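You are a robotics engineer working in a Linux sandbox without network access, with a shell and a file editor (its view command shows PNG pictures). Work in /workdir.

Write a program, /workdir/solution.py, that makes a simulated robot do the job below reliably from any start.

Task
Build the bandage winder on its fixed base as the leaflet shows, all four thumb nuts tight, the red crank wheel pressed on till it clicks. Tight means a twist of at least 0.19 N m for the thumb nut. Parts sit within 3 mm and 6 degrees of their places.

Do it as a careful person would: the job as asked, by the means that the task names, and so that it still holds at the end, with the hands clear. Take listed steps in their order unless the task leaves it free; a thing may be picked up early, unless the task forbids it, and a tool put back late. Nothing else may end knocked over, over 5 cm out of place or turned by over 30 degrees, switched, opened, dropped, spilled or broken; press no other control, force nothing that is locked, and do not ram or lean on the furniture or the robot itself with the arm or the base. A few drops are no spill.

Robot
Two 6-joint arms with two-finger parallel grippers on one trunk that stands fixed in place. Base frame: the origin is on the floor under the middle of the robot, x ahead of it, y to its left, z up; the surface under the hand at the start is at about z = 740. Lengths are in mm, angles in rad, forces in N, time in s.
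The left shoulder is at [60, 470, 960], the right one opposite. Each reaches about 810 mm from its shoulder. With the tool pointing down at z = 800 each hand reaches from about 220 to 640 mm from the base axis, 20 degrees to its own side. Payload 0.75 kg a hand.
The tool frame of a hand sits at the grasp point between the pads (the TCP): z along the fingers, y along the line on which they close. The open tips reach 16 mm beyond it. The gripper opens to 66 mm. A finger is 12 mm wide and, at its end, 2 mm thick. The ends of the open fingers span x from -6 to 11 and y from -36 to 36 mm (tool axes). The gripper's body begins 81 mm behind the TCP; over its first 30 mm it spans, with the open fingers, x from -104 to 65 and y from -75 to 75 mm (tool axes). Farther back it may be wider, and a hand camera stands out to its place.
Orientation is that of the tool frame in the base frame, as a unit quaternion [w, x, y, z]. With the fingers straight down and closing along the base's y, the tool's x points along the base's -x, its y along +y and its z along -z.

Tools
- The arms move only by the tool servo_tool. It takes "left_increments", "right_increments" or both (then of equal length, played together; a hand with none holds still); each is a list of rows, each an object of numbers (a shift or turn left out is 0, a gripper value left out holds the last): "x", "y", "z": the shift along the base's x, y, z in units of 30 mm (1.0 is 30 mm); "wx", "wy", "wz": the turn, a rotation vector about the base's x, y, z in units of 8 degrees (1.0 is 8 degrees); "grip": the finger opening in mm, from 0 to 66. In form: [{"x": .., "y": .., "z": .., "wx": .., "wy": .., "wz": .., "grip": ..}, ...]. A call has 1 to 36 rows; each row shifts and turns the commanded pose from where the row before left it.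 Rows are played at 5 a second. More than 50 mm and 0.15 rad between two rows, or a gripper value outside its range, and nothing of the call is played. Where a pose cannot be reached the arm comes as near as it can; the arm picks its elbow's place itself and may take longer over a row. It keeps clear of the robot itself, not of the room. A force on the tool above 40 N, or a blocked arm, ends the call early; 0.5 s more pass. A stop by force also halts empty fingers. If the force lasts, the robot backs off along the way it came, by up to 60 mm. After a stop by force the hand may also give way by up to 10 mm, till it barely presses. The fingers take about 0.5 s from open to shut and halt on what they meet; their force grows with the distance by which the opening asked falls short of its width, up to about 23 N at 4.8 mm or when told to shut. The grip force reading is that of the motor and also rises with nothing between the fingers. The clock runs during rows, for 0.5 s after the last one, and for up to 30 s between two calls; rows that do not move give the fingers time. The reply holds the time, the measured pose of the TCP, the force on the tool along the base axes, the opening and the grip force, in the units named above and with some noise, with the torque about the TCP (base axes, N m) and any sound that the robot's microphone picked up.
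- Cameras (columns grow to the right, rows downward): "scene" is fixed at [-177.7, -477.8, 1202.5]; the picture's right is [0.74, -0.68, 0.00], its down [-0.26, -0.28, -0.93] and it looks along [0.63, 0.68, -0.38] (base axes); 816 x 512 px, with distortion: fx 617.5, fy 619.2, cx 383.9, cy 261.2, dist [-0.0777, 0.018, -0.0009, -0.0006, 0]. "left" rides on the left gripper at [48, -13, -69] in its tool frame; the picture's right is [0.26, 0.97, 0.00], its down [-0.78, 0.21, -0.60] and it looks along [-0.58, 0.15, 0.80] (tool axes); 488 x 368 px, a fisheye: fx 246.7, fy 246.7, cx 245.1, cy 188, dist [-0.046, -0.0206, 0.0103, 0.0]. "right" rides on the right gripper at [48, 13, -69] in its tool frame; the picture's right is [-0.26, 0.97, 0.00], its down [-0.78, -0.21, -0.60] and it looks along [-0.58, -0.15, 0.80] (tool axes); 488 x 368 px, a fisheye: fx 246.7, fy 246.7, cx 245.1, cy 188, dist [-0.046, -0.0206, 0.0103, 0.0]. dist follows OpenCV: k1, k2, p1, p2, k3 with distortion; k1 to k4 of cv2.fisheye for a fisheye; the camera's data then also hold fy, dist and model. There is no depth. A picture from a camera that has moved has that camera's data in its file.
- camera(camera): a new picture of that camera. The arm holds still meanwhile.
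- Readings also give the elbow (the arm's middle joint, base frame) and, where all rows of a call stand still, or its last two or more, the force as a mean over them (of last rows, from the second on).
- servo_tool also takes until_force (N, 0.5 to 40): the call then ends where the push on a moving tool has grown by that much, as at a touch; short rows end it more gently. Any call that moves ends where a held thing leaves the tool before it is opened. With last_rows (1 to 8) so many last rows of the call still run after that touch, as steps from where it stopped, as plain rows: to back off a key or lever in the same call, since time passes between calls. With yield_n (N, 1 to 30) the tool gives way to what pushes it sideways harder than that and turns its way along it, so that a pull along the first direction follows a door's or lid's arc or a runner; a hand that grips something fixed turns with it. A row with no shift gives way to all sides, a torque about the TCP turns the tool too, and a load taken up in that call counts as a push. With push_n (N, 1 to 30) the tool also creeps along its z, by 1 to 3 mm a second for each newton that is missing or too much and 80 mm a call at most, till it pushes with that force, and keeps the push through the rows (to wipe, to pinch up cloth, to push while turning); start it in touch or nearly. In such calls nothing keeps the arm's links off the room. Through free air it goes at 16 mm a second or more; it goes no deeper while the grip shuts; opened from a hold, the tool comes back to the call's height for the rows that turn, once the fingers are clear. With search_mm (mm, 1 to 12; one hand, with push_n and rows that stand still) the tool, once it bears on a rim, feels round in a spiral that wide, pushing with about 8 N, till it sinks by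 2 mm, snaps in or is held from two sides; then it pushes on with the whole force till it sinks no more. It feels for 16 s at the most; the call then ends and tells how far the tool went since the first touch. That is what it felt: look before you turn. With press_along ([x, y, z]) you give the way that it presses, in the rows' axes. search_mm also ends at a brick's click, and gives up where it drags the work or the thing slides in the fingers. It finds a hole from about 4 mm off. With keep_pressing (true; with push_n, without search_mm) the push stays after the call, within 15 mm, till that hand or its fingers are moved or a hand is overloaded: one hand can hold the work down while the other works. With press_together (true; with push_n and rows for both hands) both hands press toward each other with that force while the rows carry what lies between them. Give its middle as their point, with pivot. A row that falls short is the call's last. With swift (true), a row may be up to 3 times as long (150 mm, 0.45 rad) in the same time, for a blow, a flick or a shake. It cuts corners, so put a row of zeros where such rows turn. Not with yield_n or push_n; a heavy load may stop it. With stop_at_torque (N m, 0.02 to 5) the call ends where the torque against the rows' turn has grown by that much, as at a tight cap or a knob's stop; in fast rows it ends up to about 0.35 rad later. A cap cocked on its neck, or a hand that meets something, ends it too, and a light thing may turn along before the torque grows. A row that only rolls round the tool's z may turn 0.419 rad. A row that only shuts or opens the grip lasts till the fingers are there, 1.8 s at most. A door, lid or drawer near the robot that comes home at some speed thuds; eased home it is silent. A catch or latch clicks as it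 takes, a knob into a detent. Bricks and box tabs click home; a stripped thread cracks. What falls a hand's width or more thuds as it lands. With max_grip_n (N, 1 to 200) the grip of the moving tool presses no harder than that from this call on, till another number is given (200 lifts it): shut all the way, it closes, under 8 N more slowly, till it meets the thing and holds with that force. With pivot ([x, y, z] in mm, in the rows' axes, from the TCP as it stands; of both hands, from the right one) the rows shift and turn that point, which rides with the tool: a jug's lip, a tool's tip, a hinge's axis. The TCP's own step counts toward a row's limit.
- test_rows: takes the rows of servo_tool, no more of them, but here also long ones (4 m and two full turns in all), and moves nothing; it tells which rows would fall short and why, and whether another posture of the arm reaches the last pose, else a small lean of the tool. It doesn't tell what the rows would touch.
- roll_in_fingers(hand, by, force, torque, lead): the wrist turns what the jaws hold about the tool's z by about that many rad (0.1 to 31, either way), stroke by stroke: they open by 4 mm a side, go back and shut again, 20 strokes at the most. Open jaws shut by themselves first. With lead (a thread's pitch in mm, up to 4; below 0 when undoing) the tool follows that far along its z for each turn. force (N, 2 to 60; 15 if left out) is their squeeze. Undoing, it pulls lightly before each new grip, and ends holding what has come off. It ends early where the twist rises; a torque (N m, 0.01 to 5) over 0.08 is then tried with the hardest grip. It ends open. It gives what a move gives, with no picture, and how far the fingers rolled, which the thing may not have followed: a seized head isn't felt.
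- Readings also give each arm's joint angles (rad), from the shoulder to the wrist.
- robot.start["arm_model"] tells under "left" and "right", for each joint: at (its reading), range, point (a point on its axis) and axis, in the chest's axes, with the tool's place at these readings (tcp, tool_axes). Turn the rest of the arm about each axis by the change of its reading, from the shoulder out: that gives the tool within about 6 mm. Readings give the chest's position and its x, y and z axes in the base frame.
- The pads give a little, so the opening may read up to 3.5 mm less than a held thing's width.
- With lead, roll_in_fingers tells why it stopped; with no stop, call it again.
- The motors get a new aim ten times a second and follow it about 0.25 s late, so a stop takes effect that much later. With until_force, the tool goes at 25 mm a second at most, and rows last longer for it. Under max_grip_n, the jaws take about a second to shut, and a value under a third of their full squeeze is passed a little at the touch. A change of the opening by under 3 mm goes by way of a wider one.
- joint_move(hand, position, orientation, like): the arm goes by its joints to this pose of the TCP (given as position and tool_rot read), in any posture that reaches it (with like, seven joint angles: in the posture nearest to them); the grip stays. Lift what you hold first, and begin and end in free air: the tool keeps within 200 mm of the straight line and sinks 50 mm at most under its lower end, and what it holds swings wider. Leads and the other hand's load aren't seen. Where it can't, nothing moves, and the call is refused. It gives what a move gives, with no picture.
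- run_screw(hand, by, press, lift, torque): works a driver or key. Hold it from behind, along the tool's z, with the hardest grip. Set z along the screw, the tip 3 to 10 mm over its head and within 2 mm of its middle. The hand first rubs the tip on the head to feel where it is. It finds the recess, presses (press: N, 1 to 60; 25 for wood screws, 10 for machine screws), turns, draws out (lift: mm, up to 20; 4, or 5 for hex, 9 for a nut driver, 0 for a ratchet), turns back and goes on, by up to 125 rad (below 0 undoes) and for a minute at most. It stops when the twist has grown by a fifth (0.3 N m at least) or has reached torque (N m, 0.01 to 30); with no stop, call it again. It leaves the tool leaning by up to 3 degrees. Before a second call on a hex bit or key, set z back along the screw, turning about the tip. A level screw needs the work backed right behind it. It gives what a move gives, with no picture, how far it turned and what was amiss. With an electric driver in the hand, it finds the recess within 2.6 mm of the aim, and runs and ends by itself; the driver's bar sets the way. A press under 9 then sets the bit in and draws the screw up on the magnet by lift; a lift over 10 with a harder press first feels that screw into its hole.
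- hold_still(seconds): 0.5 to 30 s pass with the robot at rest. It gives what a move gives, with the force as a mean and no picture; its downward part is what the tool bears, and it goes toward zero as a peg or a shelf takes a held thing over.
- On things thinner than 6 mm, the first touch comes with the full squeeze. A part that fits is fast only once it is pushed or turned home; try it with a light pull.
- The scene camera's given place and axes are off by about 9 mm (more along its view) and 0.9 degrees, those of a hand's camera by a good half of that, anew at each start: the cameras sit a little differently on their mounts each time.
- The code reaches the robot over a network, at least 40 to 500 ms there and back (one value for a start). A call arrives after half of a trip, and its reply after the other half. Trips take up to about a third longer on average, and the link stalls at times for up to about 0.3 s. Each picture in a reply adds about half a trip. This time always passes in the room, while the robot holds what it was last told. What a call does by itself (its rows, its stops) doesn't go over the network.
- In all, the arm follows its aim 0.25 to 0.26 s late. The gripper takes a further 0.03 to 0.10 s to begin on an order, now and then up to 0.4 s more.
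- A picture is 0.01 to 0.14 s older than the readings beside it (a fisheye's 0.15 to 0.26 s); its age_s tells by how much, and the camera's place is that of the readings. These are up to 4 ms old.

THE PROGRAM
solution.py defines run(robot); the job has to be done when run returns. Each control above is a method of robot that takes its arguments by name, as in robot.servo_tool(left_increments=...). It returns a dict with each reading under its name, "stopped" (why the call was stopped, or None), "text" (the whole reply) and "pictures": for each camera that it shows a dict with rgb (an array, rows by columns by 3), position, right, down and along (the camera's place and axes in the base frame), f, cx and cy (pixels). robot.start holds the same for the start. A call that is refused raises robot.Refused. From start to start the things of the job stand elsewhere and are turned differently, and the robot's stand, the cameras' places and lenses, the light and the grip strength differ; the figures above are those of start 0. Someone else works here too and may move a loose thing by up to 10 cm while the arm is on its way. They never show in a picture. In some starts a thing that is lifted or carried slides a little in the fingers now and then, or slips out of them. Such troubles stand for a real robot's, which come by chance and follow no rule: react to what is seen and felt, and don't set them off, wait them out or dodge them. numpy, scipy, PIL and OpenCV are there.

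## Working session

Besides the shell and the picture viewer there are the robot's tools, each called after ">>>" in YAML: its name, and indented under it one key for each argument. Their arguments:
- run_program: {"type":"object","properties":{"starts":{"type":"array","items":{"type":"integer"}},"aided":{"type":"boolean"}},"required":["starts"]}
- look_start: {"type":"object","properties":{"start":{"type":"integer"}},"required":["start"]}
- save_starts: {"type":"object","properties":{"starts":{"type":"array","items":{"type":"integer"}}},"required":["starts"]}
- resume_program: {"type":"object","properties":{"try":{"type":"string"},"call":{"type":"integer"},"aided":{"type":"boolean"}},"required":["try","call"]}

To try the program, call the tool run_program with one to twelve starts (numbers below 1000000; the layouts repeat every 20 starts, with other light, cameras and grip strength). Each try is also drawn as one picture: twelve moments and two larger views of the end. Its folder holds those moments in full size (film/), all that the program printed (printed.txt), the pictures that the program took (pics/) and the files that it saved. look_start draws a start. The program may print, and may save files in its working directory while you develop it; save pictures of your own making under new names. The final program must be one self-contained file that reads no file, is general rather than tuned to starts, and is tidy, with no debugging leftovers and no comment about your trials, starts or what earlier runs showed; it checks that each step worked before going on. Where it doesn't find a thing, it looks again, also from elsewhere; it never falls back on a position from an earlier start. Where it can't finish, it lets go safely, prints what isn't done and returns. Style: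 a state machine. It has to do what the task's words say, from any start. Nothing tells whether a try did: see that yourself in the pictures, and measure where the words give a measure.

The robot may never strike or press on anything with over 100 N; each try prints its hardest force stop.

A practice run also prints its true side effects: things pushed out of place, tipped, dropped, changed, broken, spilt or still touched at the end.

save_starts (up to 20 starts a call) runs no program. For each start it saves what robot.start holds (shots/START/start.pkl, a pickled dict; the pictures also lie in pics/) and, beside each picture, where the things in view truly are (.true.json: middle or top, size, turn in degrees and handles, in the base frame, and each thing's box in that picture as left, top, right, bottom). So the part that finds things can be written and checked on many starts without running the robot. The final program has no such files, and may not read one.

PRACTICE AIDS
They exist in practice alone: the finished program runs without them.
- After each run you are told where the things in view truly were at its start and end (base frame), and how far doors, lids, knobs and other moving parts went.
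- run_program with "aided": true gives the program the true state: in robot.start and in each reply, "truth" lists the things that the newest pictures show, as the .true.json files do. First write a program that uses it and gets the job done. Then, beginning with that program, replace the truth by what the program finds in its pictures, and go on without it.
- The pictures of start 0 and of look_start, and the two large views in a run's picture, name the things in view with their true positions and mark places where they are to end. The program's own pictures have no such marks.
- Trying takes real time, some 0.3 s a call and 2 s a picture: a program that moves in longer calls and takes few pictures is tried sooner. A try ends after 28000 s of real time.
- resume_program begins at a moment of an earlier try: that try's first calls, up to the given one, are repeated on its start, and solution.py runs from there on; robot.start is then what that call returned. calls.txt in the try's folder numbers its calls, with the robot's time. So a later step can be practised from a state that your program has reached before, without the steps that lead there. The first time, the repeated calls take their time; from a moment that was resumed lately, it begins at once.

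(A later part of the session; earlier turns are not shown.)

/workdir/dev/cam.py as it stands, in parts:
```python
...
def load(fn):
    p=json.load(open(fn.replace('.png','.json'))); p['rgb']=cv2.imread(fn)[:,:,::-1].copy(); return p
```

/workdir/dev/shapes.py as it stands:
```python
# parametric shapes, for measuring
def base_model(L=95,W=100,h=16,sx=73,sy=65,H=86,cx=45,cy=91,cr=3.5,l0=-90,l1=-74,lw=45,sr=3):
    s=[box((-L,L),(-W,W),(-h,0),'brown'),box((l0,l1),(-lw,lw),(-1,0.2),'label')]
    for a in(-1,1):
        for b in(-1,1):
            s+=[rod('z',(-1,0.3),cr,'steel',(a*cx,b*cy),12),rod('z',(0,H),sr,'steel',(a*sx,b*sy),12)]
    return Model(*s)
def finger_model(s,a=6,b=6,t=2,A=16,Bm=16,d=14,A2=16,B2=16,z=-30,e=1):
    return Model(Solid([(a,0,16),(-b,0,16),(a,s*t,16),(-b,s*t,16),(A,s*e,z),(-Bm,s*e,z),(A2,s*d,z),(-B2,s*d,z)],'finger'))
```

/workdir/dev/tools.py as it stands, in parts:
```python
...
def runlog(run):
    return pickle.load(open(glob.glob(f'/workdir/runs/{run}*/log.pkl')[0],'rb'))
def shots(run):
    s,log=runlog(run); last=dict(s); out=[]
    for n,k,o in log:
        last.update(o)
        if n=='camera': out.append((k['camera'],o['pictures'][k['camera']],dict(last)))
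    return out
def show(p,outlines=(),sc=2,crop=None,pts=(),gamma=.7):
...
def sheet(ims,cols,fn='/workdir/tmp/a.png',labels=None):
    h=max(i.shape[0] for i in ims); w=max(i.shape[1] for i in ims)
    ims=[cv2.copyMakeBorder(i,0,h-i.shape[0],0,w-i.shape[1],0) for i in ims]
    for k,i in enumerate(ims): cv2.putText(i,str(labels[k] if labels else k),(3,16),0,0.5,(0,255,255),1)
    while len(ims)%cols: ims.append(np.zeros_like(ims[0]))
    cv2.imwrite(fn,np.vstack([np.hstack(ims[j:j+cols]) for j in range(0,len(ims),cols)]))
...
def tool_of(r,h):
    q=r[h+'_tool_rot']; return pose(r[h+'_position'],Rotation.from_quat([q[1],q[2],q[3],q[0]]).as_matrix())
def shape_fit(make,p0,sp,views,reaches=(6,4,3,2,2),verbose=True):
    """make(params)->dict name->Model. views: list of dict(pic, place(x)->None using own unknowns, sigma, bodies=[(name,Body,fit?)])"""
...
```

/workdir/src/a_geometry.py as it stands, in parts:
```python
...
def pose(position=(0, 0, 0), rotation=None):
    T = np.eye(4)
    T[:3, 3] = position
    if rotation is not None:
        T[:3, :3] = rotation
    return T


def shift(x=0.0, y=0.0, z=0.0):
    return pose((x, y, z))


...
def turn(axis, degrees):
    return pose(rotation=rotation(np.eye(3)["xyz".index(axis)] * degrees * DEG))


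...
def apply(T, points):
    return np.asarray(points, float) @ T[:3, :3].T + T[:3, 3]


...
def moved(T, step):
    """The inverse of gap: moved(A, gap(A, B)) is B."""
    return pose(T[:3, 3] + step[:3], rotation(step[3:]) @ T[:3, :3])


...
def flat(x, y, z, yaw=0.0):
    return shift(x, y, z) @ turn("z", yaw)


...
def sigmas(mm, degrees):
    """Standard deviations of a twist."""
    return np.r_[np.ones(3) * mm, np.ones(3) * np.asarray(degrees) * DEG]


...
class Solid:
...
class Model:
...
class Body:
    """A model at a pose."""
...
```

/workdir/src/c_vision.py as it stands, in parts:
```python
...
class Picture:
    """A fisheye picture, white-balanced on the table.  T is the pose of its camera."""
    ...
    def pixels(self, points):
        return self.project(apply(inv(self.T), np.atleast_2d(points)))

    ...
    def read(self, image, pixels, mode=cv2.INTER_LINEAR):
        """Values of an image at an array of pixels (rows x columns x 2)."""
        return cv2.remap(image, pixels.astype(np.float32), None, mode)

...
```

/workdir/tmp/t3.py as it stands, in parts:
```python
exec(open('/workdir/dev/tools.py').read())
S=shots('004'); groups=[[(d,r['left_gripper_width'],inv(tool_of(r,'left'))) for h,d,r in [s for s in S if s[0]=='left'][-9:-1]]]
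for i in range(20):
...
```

View /workdir/tmp/a.png

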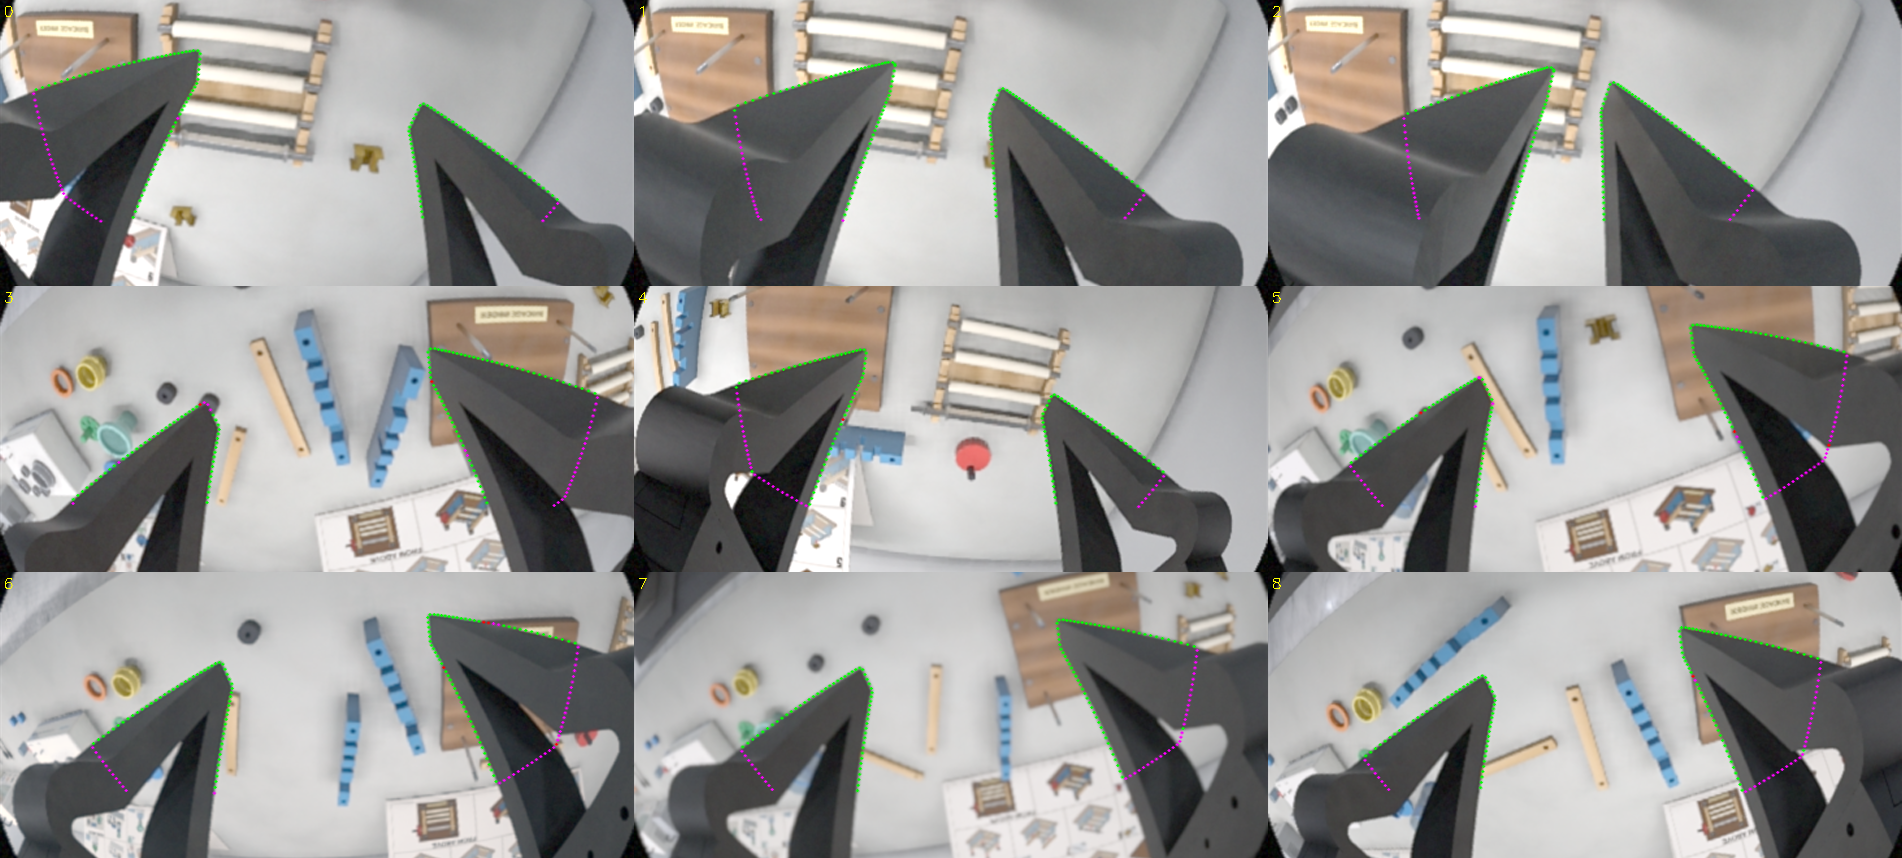

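```bash
cd /workdir; cat >> dev/shapes.py <<'E'
def finger2(s):
    root=[(15,s*4.3,-30),(-16.7,s*4.3,-30),(18.6,s*20.8,-30),(-9,s*20.8,-30)]
    return Model(Solid([(9.3,0,16),(-.6,0,16),(9.3,s*1.7,16),(-.6,s*1.7,16)]+root,'finger'),
                 Solid(root+[(26,s*6,-38),(26,s*40,-38),(31,s*9,-55),(31,s*42,-55),(24,s*8,-81),(-34,s*8,-81),(24,s*42,-81),(-25,s*42,-81)],'finger'))
def cheek_model(s1=-42,s2=-18,s3=6,ws=4.5,d1=14,d2=28,n=42,wn=12,dn=20,hx=73,hr=3.6,L=83,T=8,H=56):
    xs=[-L,s1-ws,s1+ws,s2-ws,s2+ws,s3-ws,s3+ws,n-wn,n+wn,L]; hs=[H,H-d1,H,H-d2,H,H-d1,H,H-dn,H]
    s=[box((a,b),(-T,T),(0,h),'blue') for a,b,h in zip(xs,xs[1:],hs)]
    return Model(*s,*[rod('z',(H-1,H+.1),hr,'hole',(a*hx,0),12) for a in(-1,1)])
def bar_model(hx=73,hr=3.6,L=83,T=8,H=12):
    return Model(box((-L,L),(-T,T),(0,H),'wood'),*[rod('z',(H-1,H+.1),hr,'hole',(a*hx,0),12) for a in(-1,1)])
def nut_model(r=12.5,H=16,hr=3.3):
    return Model(rod('z',(0,H),r,'black',sides=20))
def bearing_model(bw=11.7,fw=16,fi=8.6,fo=11.5,g=5.5,gz=8,H=19.6):
    # x along the cheek, y along the spindle
    s=[box((-bw,bw),(-fo,fo),(0,gz),'brass')]
    for a in(-1,1):
        s.append(box((a*g,a*bw),(-fo,fo),(0,H),'brass'))
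        s+=[box((a*g,a*fw),(b*fi,b*fo),(0,H),'brass') for b in(-1,1)]
    return Model(*s)
def roller_model(r=7,l=60,pr=4,pl=77):
    return Model(rod('y',(-l,l),r,'cream'),rod('y',(-pl,pl),pr,'steel'))
def wheel_model(r=26,h=20,e=17,hr=6,H=44):
    return Model(rod('z',(0,h),r,'red',sides=24),rod('z',(h-1,H),hr,'black',(e,0)))
E
cat >> dev/tools.py <<'E'
FING={s:finger2(s) for s in(1,-1)}
def fingers(T,w): return [Body(FING[s],T@shift(y=s*w/2)) for s in(1,-1)]
def calib(d,r,h):
    pic=Picture(d); pic.valid[250:]=False; T0=inv(tool_of(r,h))@pic.T; bs=fingers(np.eye(4),r[h+'_gripper_width'])
    def place(x): pic.T=moved(T0,x)
    f=Fit(place,sigmas(5,.4),[(pic,b,bs) for b in bs],(24,16,10,6,3,2)); return pic.T
def ortho(p,T,xr,yr,sc=5,grid=10):
    X,Y=np.meshgrid(np.arange(xr[0]*sc,xr[1]*sc)/sc,np.arange(yr[1]*sc,yr[0]*sc,-1)/sc)
    px=p.pixels(apply(T,np.c_[X.ravel(),Y.ravel(),np.zeros(X.size)])).reshape(*X.shape,2)
    im=(np.clip(p.read(p.rgb,px,cv2.INTER_CUBIC)/1.6,0,1)**.7*255).astype(np.uint8)[:,:,::-1].copy()
    for x in range(int(np.ceil(xr[0]/grid))*grid,int(xr[1]),grid):
        c=int((x-xr[0])*sc); im[::5,c]=(0,255,255); cv2.putText(im,str(x),(c-8,im.shape[0]-3),0,.35,(0,255,255))
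    for y in range(int(np.ceil(yr[0]/grid))*grid,int(yr[1]),grid):
        c=min(int((yr[1]-y)*sc),im.shape[0]-1); im[c,::5]=(0,255,255); cv2.putText(im,str(y),(0,c+3),0,.35,(0,255,255))
    return im
E
cat > tmp/t4.py <<'E'
exec(open('/workdir/dev/tools.py').read())
S=shots('004'); s0=runlog('004')[0]
mount={h:calib(s0['pictures'][h],s0,h) for h in('left','right')}
def scene():
    return dict(base=Body(base_model(sx=71,sy=70,H=80,l0=-88,l1=-72,lw=50),flat(440,170,756)),c1=Body(cheek_model(),flat(579,133,740,94)),c2=Body(cheek_model(),flat(405,-42,740,13)),
     l1=Body(bar_model(),flat(458,-147,740,-22)),l2=Body(bar_model(),flat(358,37,740,5)),b1=Body(bearing_model(),flat(460,528,740,95)),b2=Body(bearing_model(),flat(625,318,740,108)),
     r1=Body(roller_model(),flat(347,379.4,760,3)),r2=Body(roller_model(),flat(387,381.7,760,3)),r3=Body(roller_model(),flat(427,384,760,3)),w=Body(wheel_model(),flat(278,433,740,-98)),
     **{f'n{i}':Body(nut_model(),flat(x,y,740)) for i,(x,y) in enumerate([(527,-19),(497,29),(377,-239),(496,-222)])})
W=scene(); P=[]
for h,d,r in S:
    p=Picture(d); T=tool_of(r,h)@pose(mount[h][:3,3],mount[h][:3,:3]); p.T=T; 
    F=fingers(T@inv(mount[h]),r[h+'_gripper_width'])
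    def place(x):
        p.T=moved(T,x)
        for b,s in zip(F,(1,-1)): b.T=p.T@inv(mount[h])@shift(y=s*r[h+'_gripper_width']/2)
    f=Fit(place,sigmas(7,3),[(p,b,list(W.values())+F) for b in W.values()],(24,16,10,6,3,2))
    print(len(P),h,f.x[:3],f.x[3:]/DEG,sum(f.hits),sum(len(o.points) for o in f.outlines))
    p.F=F; p.h=h; p.r=r; p.ol=f.outlines; p.T0=T; P.append(p)
pickle.dump([(p.T,p.T0) for p in P],open('tmp/poses004.pkl','wb'))
sheet([ortho(P[1],W['c1'].T@shift(y=8)@turn('x',90),(-90,90),(-5,65)),ortho(P[7],W['c1'].T@shift(y=8)@turn('x',90),(-90,90),(-5,65)),ortho(P[-1],W['c2'].T@shift(y=-8)@turn('x',90),(-90,90),(-5,65)),ortho(P[3],W['c2'].T@shift(y=8)@turn('x',90),(-90,90),(-5,65)),
 ortho(P[10],flat(468,376,761,93),(-100,100),(-20,50),4.5),ortho(P[9],flat(468,376,761,93),(-100,100),(-20,50),4.5)],2)
E
python3 tmp/t4.py
```

```text
0 left [-5.29 -1.77 -0.62] [-1.37 -1.6  -0.05] 654 994
1 left [-3.34 -2.67  1.53] [-1.39 -1.77  0.12] 481 788
2 left [-4.66 -3.31 -2.52] [-1.97 -1.85  0.67] 559 891
3 left [-4.46 -3.8  -1.62] [-2.   -1.27  1.13] 615 974
4 left [-3.91 -2.93 -1.47] [-2.17 -1.16  0.26] 601 951
5 left [-3.47 -2.11  0.06] [-1.38 -1.4  -0.61] 497 743
6 left [-0.65 -5.88 -0.78] [-1.   -1.55  0.99] 711 1069
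7 left [-3.03 -0.42 -0.98] [-1.57 -1.38  0.43] 714 1224
8 left [-1.1  -2.62 -0.15] [-1.09 -1.22  0.2 ] 239 488
9 left [ 0.6  -1.16  0.45] [-0.72 -1.87  0.28] 376 504
10 left [-0.83 -1.25 -0.61] [-0.53 -2.15  0.31] 367 508
11 left [-0.1   9.1  -0.83] [-1.45 -1.56  0.48] 213 490
12 left [ 0.34 -2.73  0.56] [-1.35 -1.61  0.11] 192 296
13 left [-0.72 -1.97 -1.18] [-0.5  -2.18  0.44] 442 606
14 left [-1.72 -1.04 -0.08] [-0.58 -1.22 -0.14] 336 601
15 left [-1.86 -1.01 -1.17] [-0.92 -1.78  1.17] 367 741
16 left [-1.4  -0.3   0.96] [ 0.5  -2.43  0.15] 133 188
17 left [-1.03  0.3  -0.77] [-0.53 -1.96  1.18] 177 326
18 left [-2.95  0.37 -0.24] [-0.47 -2.07  1.45] 394 676
19 left [ 0.88  0.76 -0.71] [-0.1  -0.87  0.17] 75 135
20 left [-1.34  4.48  1.87] [ 1.44 -0.39  0.68] 203 262
21 left [ 0.49 -1.04  0.59] [-0.45 -2.23  0.42] 303 484
22 left [-3.22 -0.67 -0.31] [-0.53 -2.24  0.29] 324 506
23 left [-1.09 -2.09 -1.18] [-0.88 -1.86  1.15] 587 1074
24 left [-1.63 -2.34 -0.21] [-0.56 -2.09  0.17] 433 552
25 left [-2.21 -2.13 -0.89] [-0.57 -2.35  0.08] 440 552
26 left [-0.86 -2.89 -0.08] [-0.42 -1.94  0.08] 396 491
27 left [-0.44 -2.78  0.13] [-0.44 -1.89  0.05] 365 452
28 left [-0.52 -2.7   0.75] [-0.44 -1.85  0.1 ] 345 428
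29 left [ 0.19 -2.44  0.77] [-0.52 -1.74  0.11] 351 430
30 left [-0.78 -2.81  0.49] [-0.44 -1.91  0.08] 368 440
31 left [ 0.11 -2.51  0.42] [-0.53 -1.75  0.15] 379 446
32 left [-0.37 -2.09  0.08] [-0.61 -1.82  0.12] 373 431
33 right [ 3.89 -0.06 -2.23] [-1.62  0.42 -2.31] 308 676
34 right [ 1.71 -0.16  0.35] [-1.03  0.79 -2.43] 592 1061
35 right [ 1.07 -2.02  2.54] [-0.57  1.13 -2.3 ] 541 1069
36 right [ 1.7  -3.33  0.8 ] [-1.19  0.42 -1.76] 226 671
37 right [ 4.42 -0.33  4.3 ] [-1.01  0.97 -2.65] 246 383
38 right [ 4.33 -0.48  2.7 ] [-0.83  1.15 -2.74] 140 218
39 right [ 4.31 -1.05  3.99] [-0.56  1.04 -2.77] 116 201
40 right [-0.12  0.96  2.5 ] [-1.07  0.74 -2.72] 384 680
41 right [ 0.03 -1.48  0.7 ] [-0.61  2.14 -1.82] 494 926
```

View /workdir/tmp/a.png

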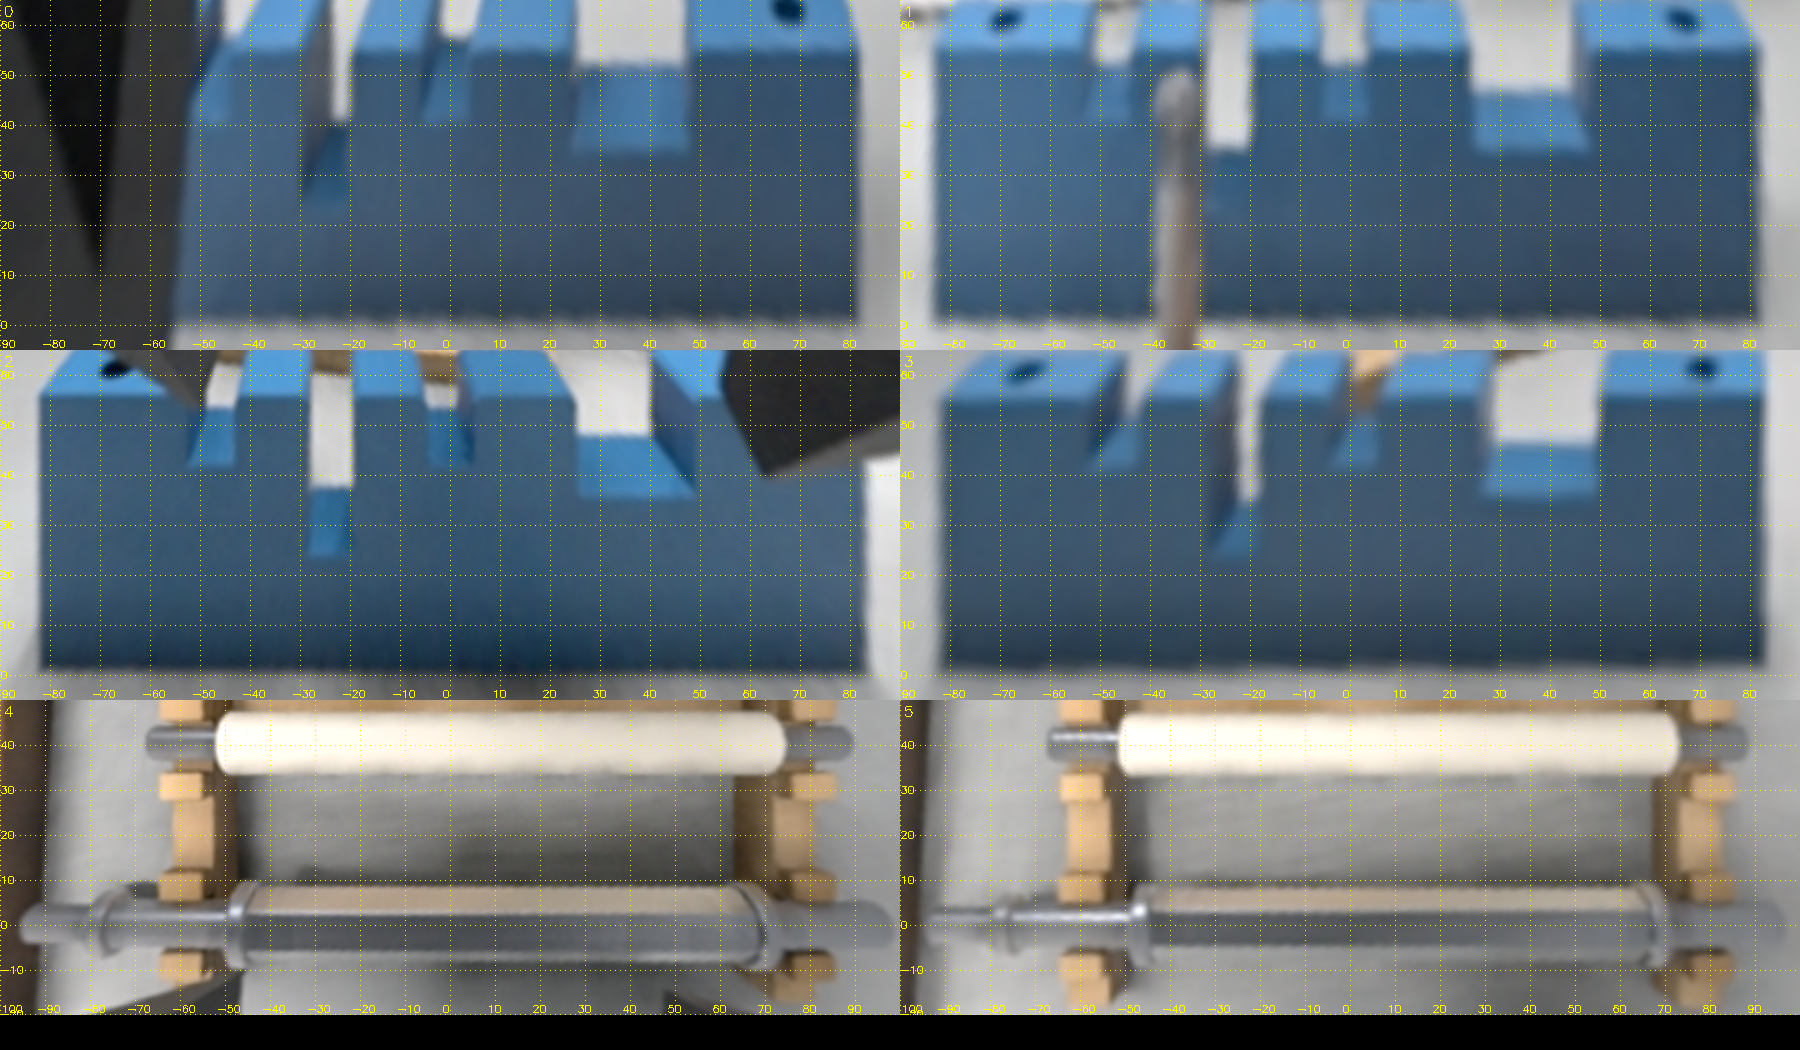

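```bash
cd /workdir; cat >> dev/shapes.py <<'E'
def tf(m,T): return Model(*[Solid(apply(T,s.points),MATERIALS[s.material]) for s in m.solids])
def rack_model(y=69,t=5,x0=-74,x1=74,H=16,Ht=22,g=4.7,tw=6,gs=5.7,px=18,ph=5):
    # origin on the table between rollers 2 and 3
    s=[]
    for b in(-1,1):
        ys=(b*y-t,b*y+t); s.append(box((x0,x1),ys,(0,H),'wood'))
        for c,gg in((-60,g),(-20,g),(20,g),(60,gs)):
            s+=[box((c+a*gg,c+a*(gg+tw)),ys,(H-1,Ht),'wood') for a in(-1,1)]
    s.append(box((-px,px),(-y,y),(0,ph),'wood'))
    return Model(*s)
def spindle_model(r=7.5,c0=55,c1=58,cr=9,jr=5,e=84,k0=-85,k1=-88,kr=7,tr=4,te=-104):
    return Model(rod('y',(-c0,c0),r,'steel',sides=8),rod('y',(c0,c1),cr,'steel'),rod('y',(-c0,-c1),cr,'steel'),rod('y',(k0,e),jr,'steel'),rod('y',(k0,k1),kr,'steel'),rod('y',(k1,te),tr,'steel'))
E
cat > tmp/t5.py <<'E'
exec(open('/workdir/dev/tools.py').read())
S=shots('004'); s0=runlog('004')[0]
mount={h:calib(s0['pictures'][h],s0,h) for h in('left','right')}
poses=pickle.load(open('tmp/poses004.pkl','rb'))
G=dict(base=(base_model,dict(L=95,W=100,h=16,sx=71,sy=70,H=80,cx=45,cy=91,cr=3.5,l0=-88,l1=-72,lw=50,sr=3)),
 cheek=(cheek_model,dict(s1=-48,s2=-24,s3=0,ws=4.5,d1=14,d2=32,n=37,wn=12,dn=20,hx=71,hr=3.6,L=83,T=8,H=56)),
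 bar=(bar_model,dict(hx=71,hr=3.6,L=83,T=8,H=12)),nut=(nut_model,dict(r=12.5,H=16)),
 bear=(bearing_model,dict(bw=11.7,fw=16,fi=8.6,fo=11.5,g=5.5,gz=8,H=19.6)),rol=(roller_model,dict(r=7,l=56,pr=4,pl=77)),
 wheel=(wheel_model,dict(r=26,h=20,e=17,hr=6,H=44)),rack=(rack_model,dict(y=69,t=5,x0=-74,x1=74,H=16,Ht=22,g=4.7,tw=6,gs=5.7,px=18,ph=5)),
 sp=(spindle_model,dict(r=7.5,c0=55,c1=58,cr=9,jr=5,e=84,k0=-85,k1=-88,kr=7,tr=4,te=-104)))
I=dict(base=('base',440,170,756,0),c1=('cheek',579,133,740,94),c2=('cheek',405,-42,740,13),l1=('bar',458,-147,740,-22),l2=('bar',358,37,740,5),b1=('bear',460,528,740,95),b2=('bear',625,318,740,108),
 r1=('rol',347,379.4,760,3),r2=('rol',387,381.7,760,3),r3=('rol',427,384,760,3),w=('wheel',278,433,740,-98),rack=('rack',407.5,383,740,3),sp=('sp',467.5,386,761,3),**{f'n{i}':('nut',x,y,740,0) for i,(x,y) in enumerate([(527,-19),(497,29),(377,-239),(496,-222)])})
p0={f'{g}.{k}':v for g in G for k,v in G[g][1].items()}; sp={k:2. for k in p0}
for k in('cheek.L','cheek.H','bar.L','rol.pl','cheek.T','bar.T','bar.H','nut.H','wheel.H'): sp[k]=.2
for n in I:
    for k in 'xya': p0[f'{n}_{k}']=0; sp[f'{n}_{k}']=.35
p0['base_z']=0; sp['base_z']=3; sp['base_x']=sp['base_y']=1
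cache={}
def make(P):
    out={}
    for n,(g,x,y,z,a) in I.items():
        key=(n,tuple(P[f'{g}.{k}'] for k in G[g][1]),P[n+'_x'],P[n+'_y'],P[n+'_a'],P.get(n+'_z',0))
        if key not in cache: cache[key]=tf(G[g][0](**{k:P[f'{g}.{k}'] for k in G[g][1]}),flat(x+P[n+'_x'],y+P[n+'_y'],z+P.get(n+'_z',0),a+P[n+'_a']))
        out[n]=cache[key]
    return out
M=make(p0); views=[]
for i,((h,d,r),(T,T0)) in enumerate(zip(S,poses)):
    if 25<=i<=32 or i in(11,20,8): continue
    p=Picture(d); F=fingers(T@inv(mount[h]),r[h+'_gripper_width'])
    def place(x,p=p,T0=T0): p.T=moved(T0,x)
    views.append(dict(i=i,pics=[p],place=place,sigma=sigmas(6,3),x0=gap(T0,T),bodies=[(n,Body(M[n],np.eye(4)),True) for n in I]+[('f',b,False) for b in F]))
P=shape_fit(make,p0,sp,views,(6,4,3,2,2),verbose=False)
for g in G: print(g,', '.join(f"{k}={P[g+'.'+k]:.2f}" for k in G[g][1]))
print({k:round(v,1) for k,v in P.items() if '_' in k})
pickle.dump((P,{v['i']:v['pics'][0].T for v in views}),open('tmp/fit004.pkl','wb'))
V={v['i']:v for v in views}
sheet([show(V[i]['pics'][0],[o for n,o in V[i]['ol']],2) for i in (5,6,15,34)],2)
E
time python3 tmp/t5.py
```

```text
base L=94.61, W=99.63, h=16.53, sx=70.02, sy=69.99, H=76.93, cx=45.45, cy=90.54, cr=3.81, l0=-89.23, l1=-71.03, lw=50.31, sr=2.86
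cheek s1=-48.05, s2=-23.98, s3=-0.05, ws=4.76, d1=14.20, d2=32.22, n=37.03, wn=11.83, dn=20.15, hx=70.12, hr=3.36, L=82.88, T=7.85, H=55.75
bar hx=70.11, hr=3.38, L=82.94, T=7.87, H=11.89
nut r=12.30, H=15.74
bear bw=10.96, fw=15.92, fi=8.51, fo=11.42, g=5.54, gz=7.97, H=19.11
rol r=6.77, l=59.85, pr=3.85, pl=76.87
wheel r=25.87, h=18.86, e=16.78, hr=5.57, H=43.98
rack y=70.00, t=4.74, x0=-75.40, x1=73.58, H=15.63, Ht=21.58, g=5.99, tw=5.74, gs=6.04, px=16.69, ph=2.33
sp r=7.34, c0=54.45, c1=57.41, cr=8.81, jr=5.03, e=83.57, k0=-84.37, k1=-87.78, kr=6.85, tr=3.79, te=-103.27
{'base_x': np.float64(-0.1), 'base_y': np.float64(0.4), 'base_a': np.float64(0.0), 'c1_x': np.float64(-0.1), 'c1_y': np.float64(-0.3), 'c1_a': np.float64(0.0), 'c2_x': np.float64(0.3), 'c2_y': np.float64(-0.3), 'c2_a': np.float64(-0.4), 'l1_x': np.float64(0.1), 'l1_y': np.float64(-0.4), 'l1_a': np.float64(0.4), 'l2_x': np.float64(0.2), 'l2_y': np.float64(0.2), 'l2_a': np.float64(-0.1), 'b1_x': np.float64(-0.2), 'b1_y': np.float64(0.5), 'b1_a': np.float64(-0.2), 'b2_x': np.float64(0.2), 'b2_y': np.float64(0.0), 'b2_a': np.float64(-0.0), 'r1_x': np.float64(0.2), 'r1_y': np.float64(0.1), 'r1_a': np.float64(-0.0), 'r2_x': np.float64(0.1), 'r2_y': np.float64(0.0), 'r2_a': np.float64(-0.0), 'r3_x': np.float64(0.1), 'r3_y': np.float64(-0.1), 'r3_a': np.float64(0.0), 'w_x': np.float64(-0.2), 'w_y': np.float64(0.0), 'w_a': np.float64(-0.0), 'rack_x': np.float64(0.3), 'rack_y': np.float64(-0.2), 'rack_a': np.float64(0.0), 'sp_x': np.float64(-0.4), 'sp_y': np.float64(-0.0), 'sp_a': np.float64(0.0), 'n0_x': np.float64(0.1), 'n0_y': np.float64(0.0), 'n0_a': np.float64(0.0), 'n1_x': np.float64(-0.3), 'n1_y': np.float64(0.3), 'n1_a': np.float64(0.0), 'n2_x': np.float64(-0.3), 'n2_y': np.float64(-0.0), 'n2_a': np.float64(-0.0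), 'n3_x': np.float64(-0.1), 'n3_y': np.float64(0.3), 'n3_a': np.float64(0.0), 'base_z': np.float64(1.4)}
real	7m28.978s
user	7m12.673s
sys	0m1.605s
```

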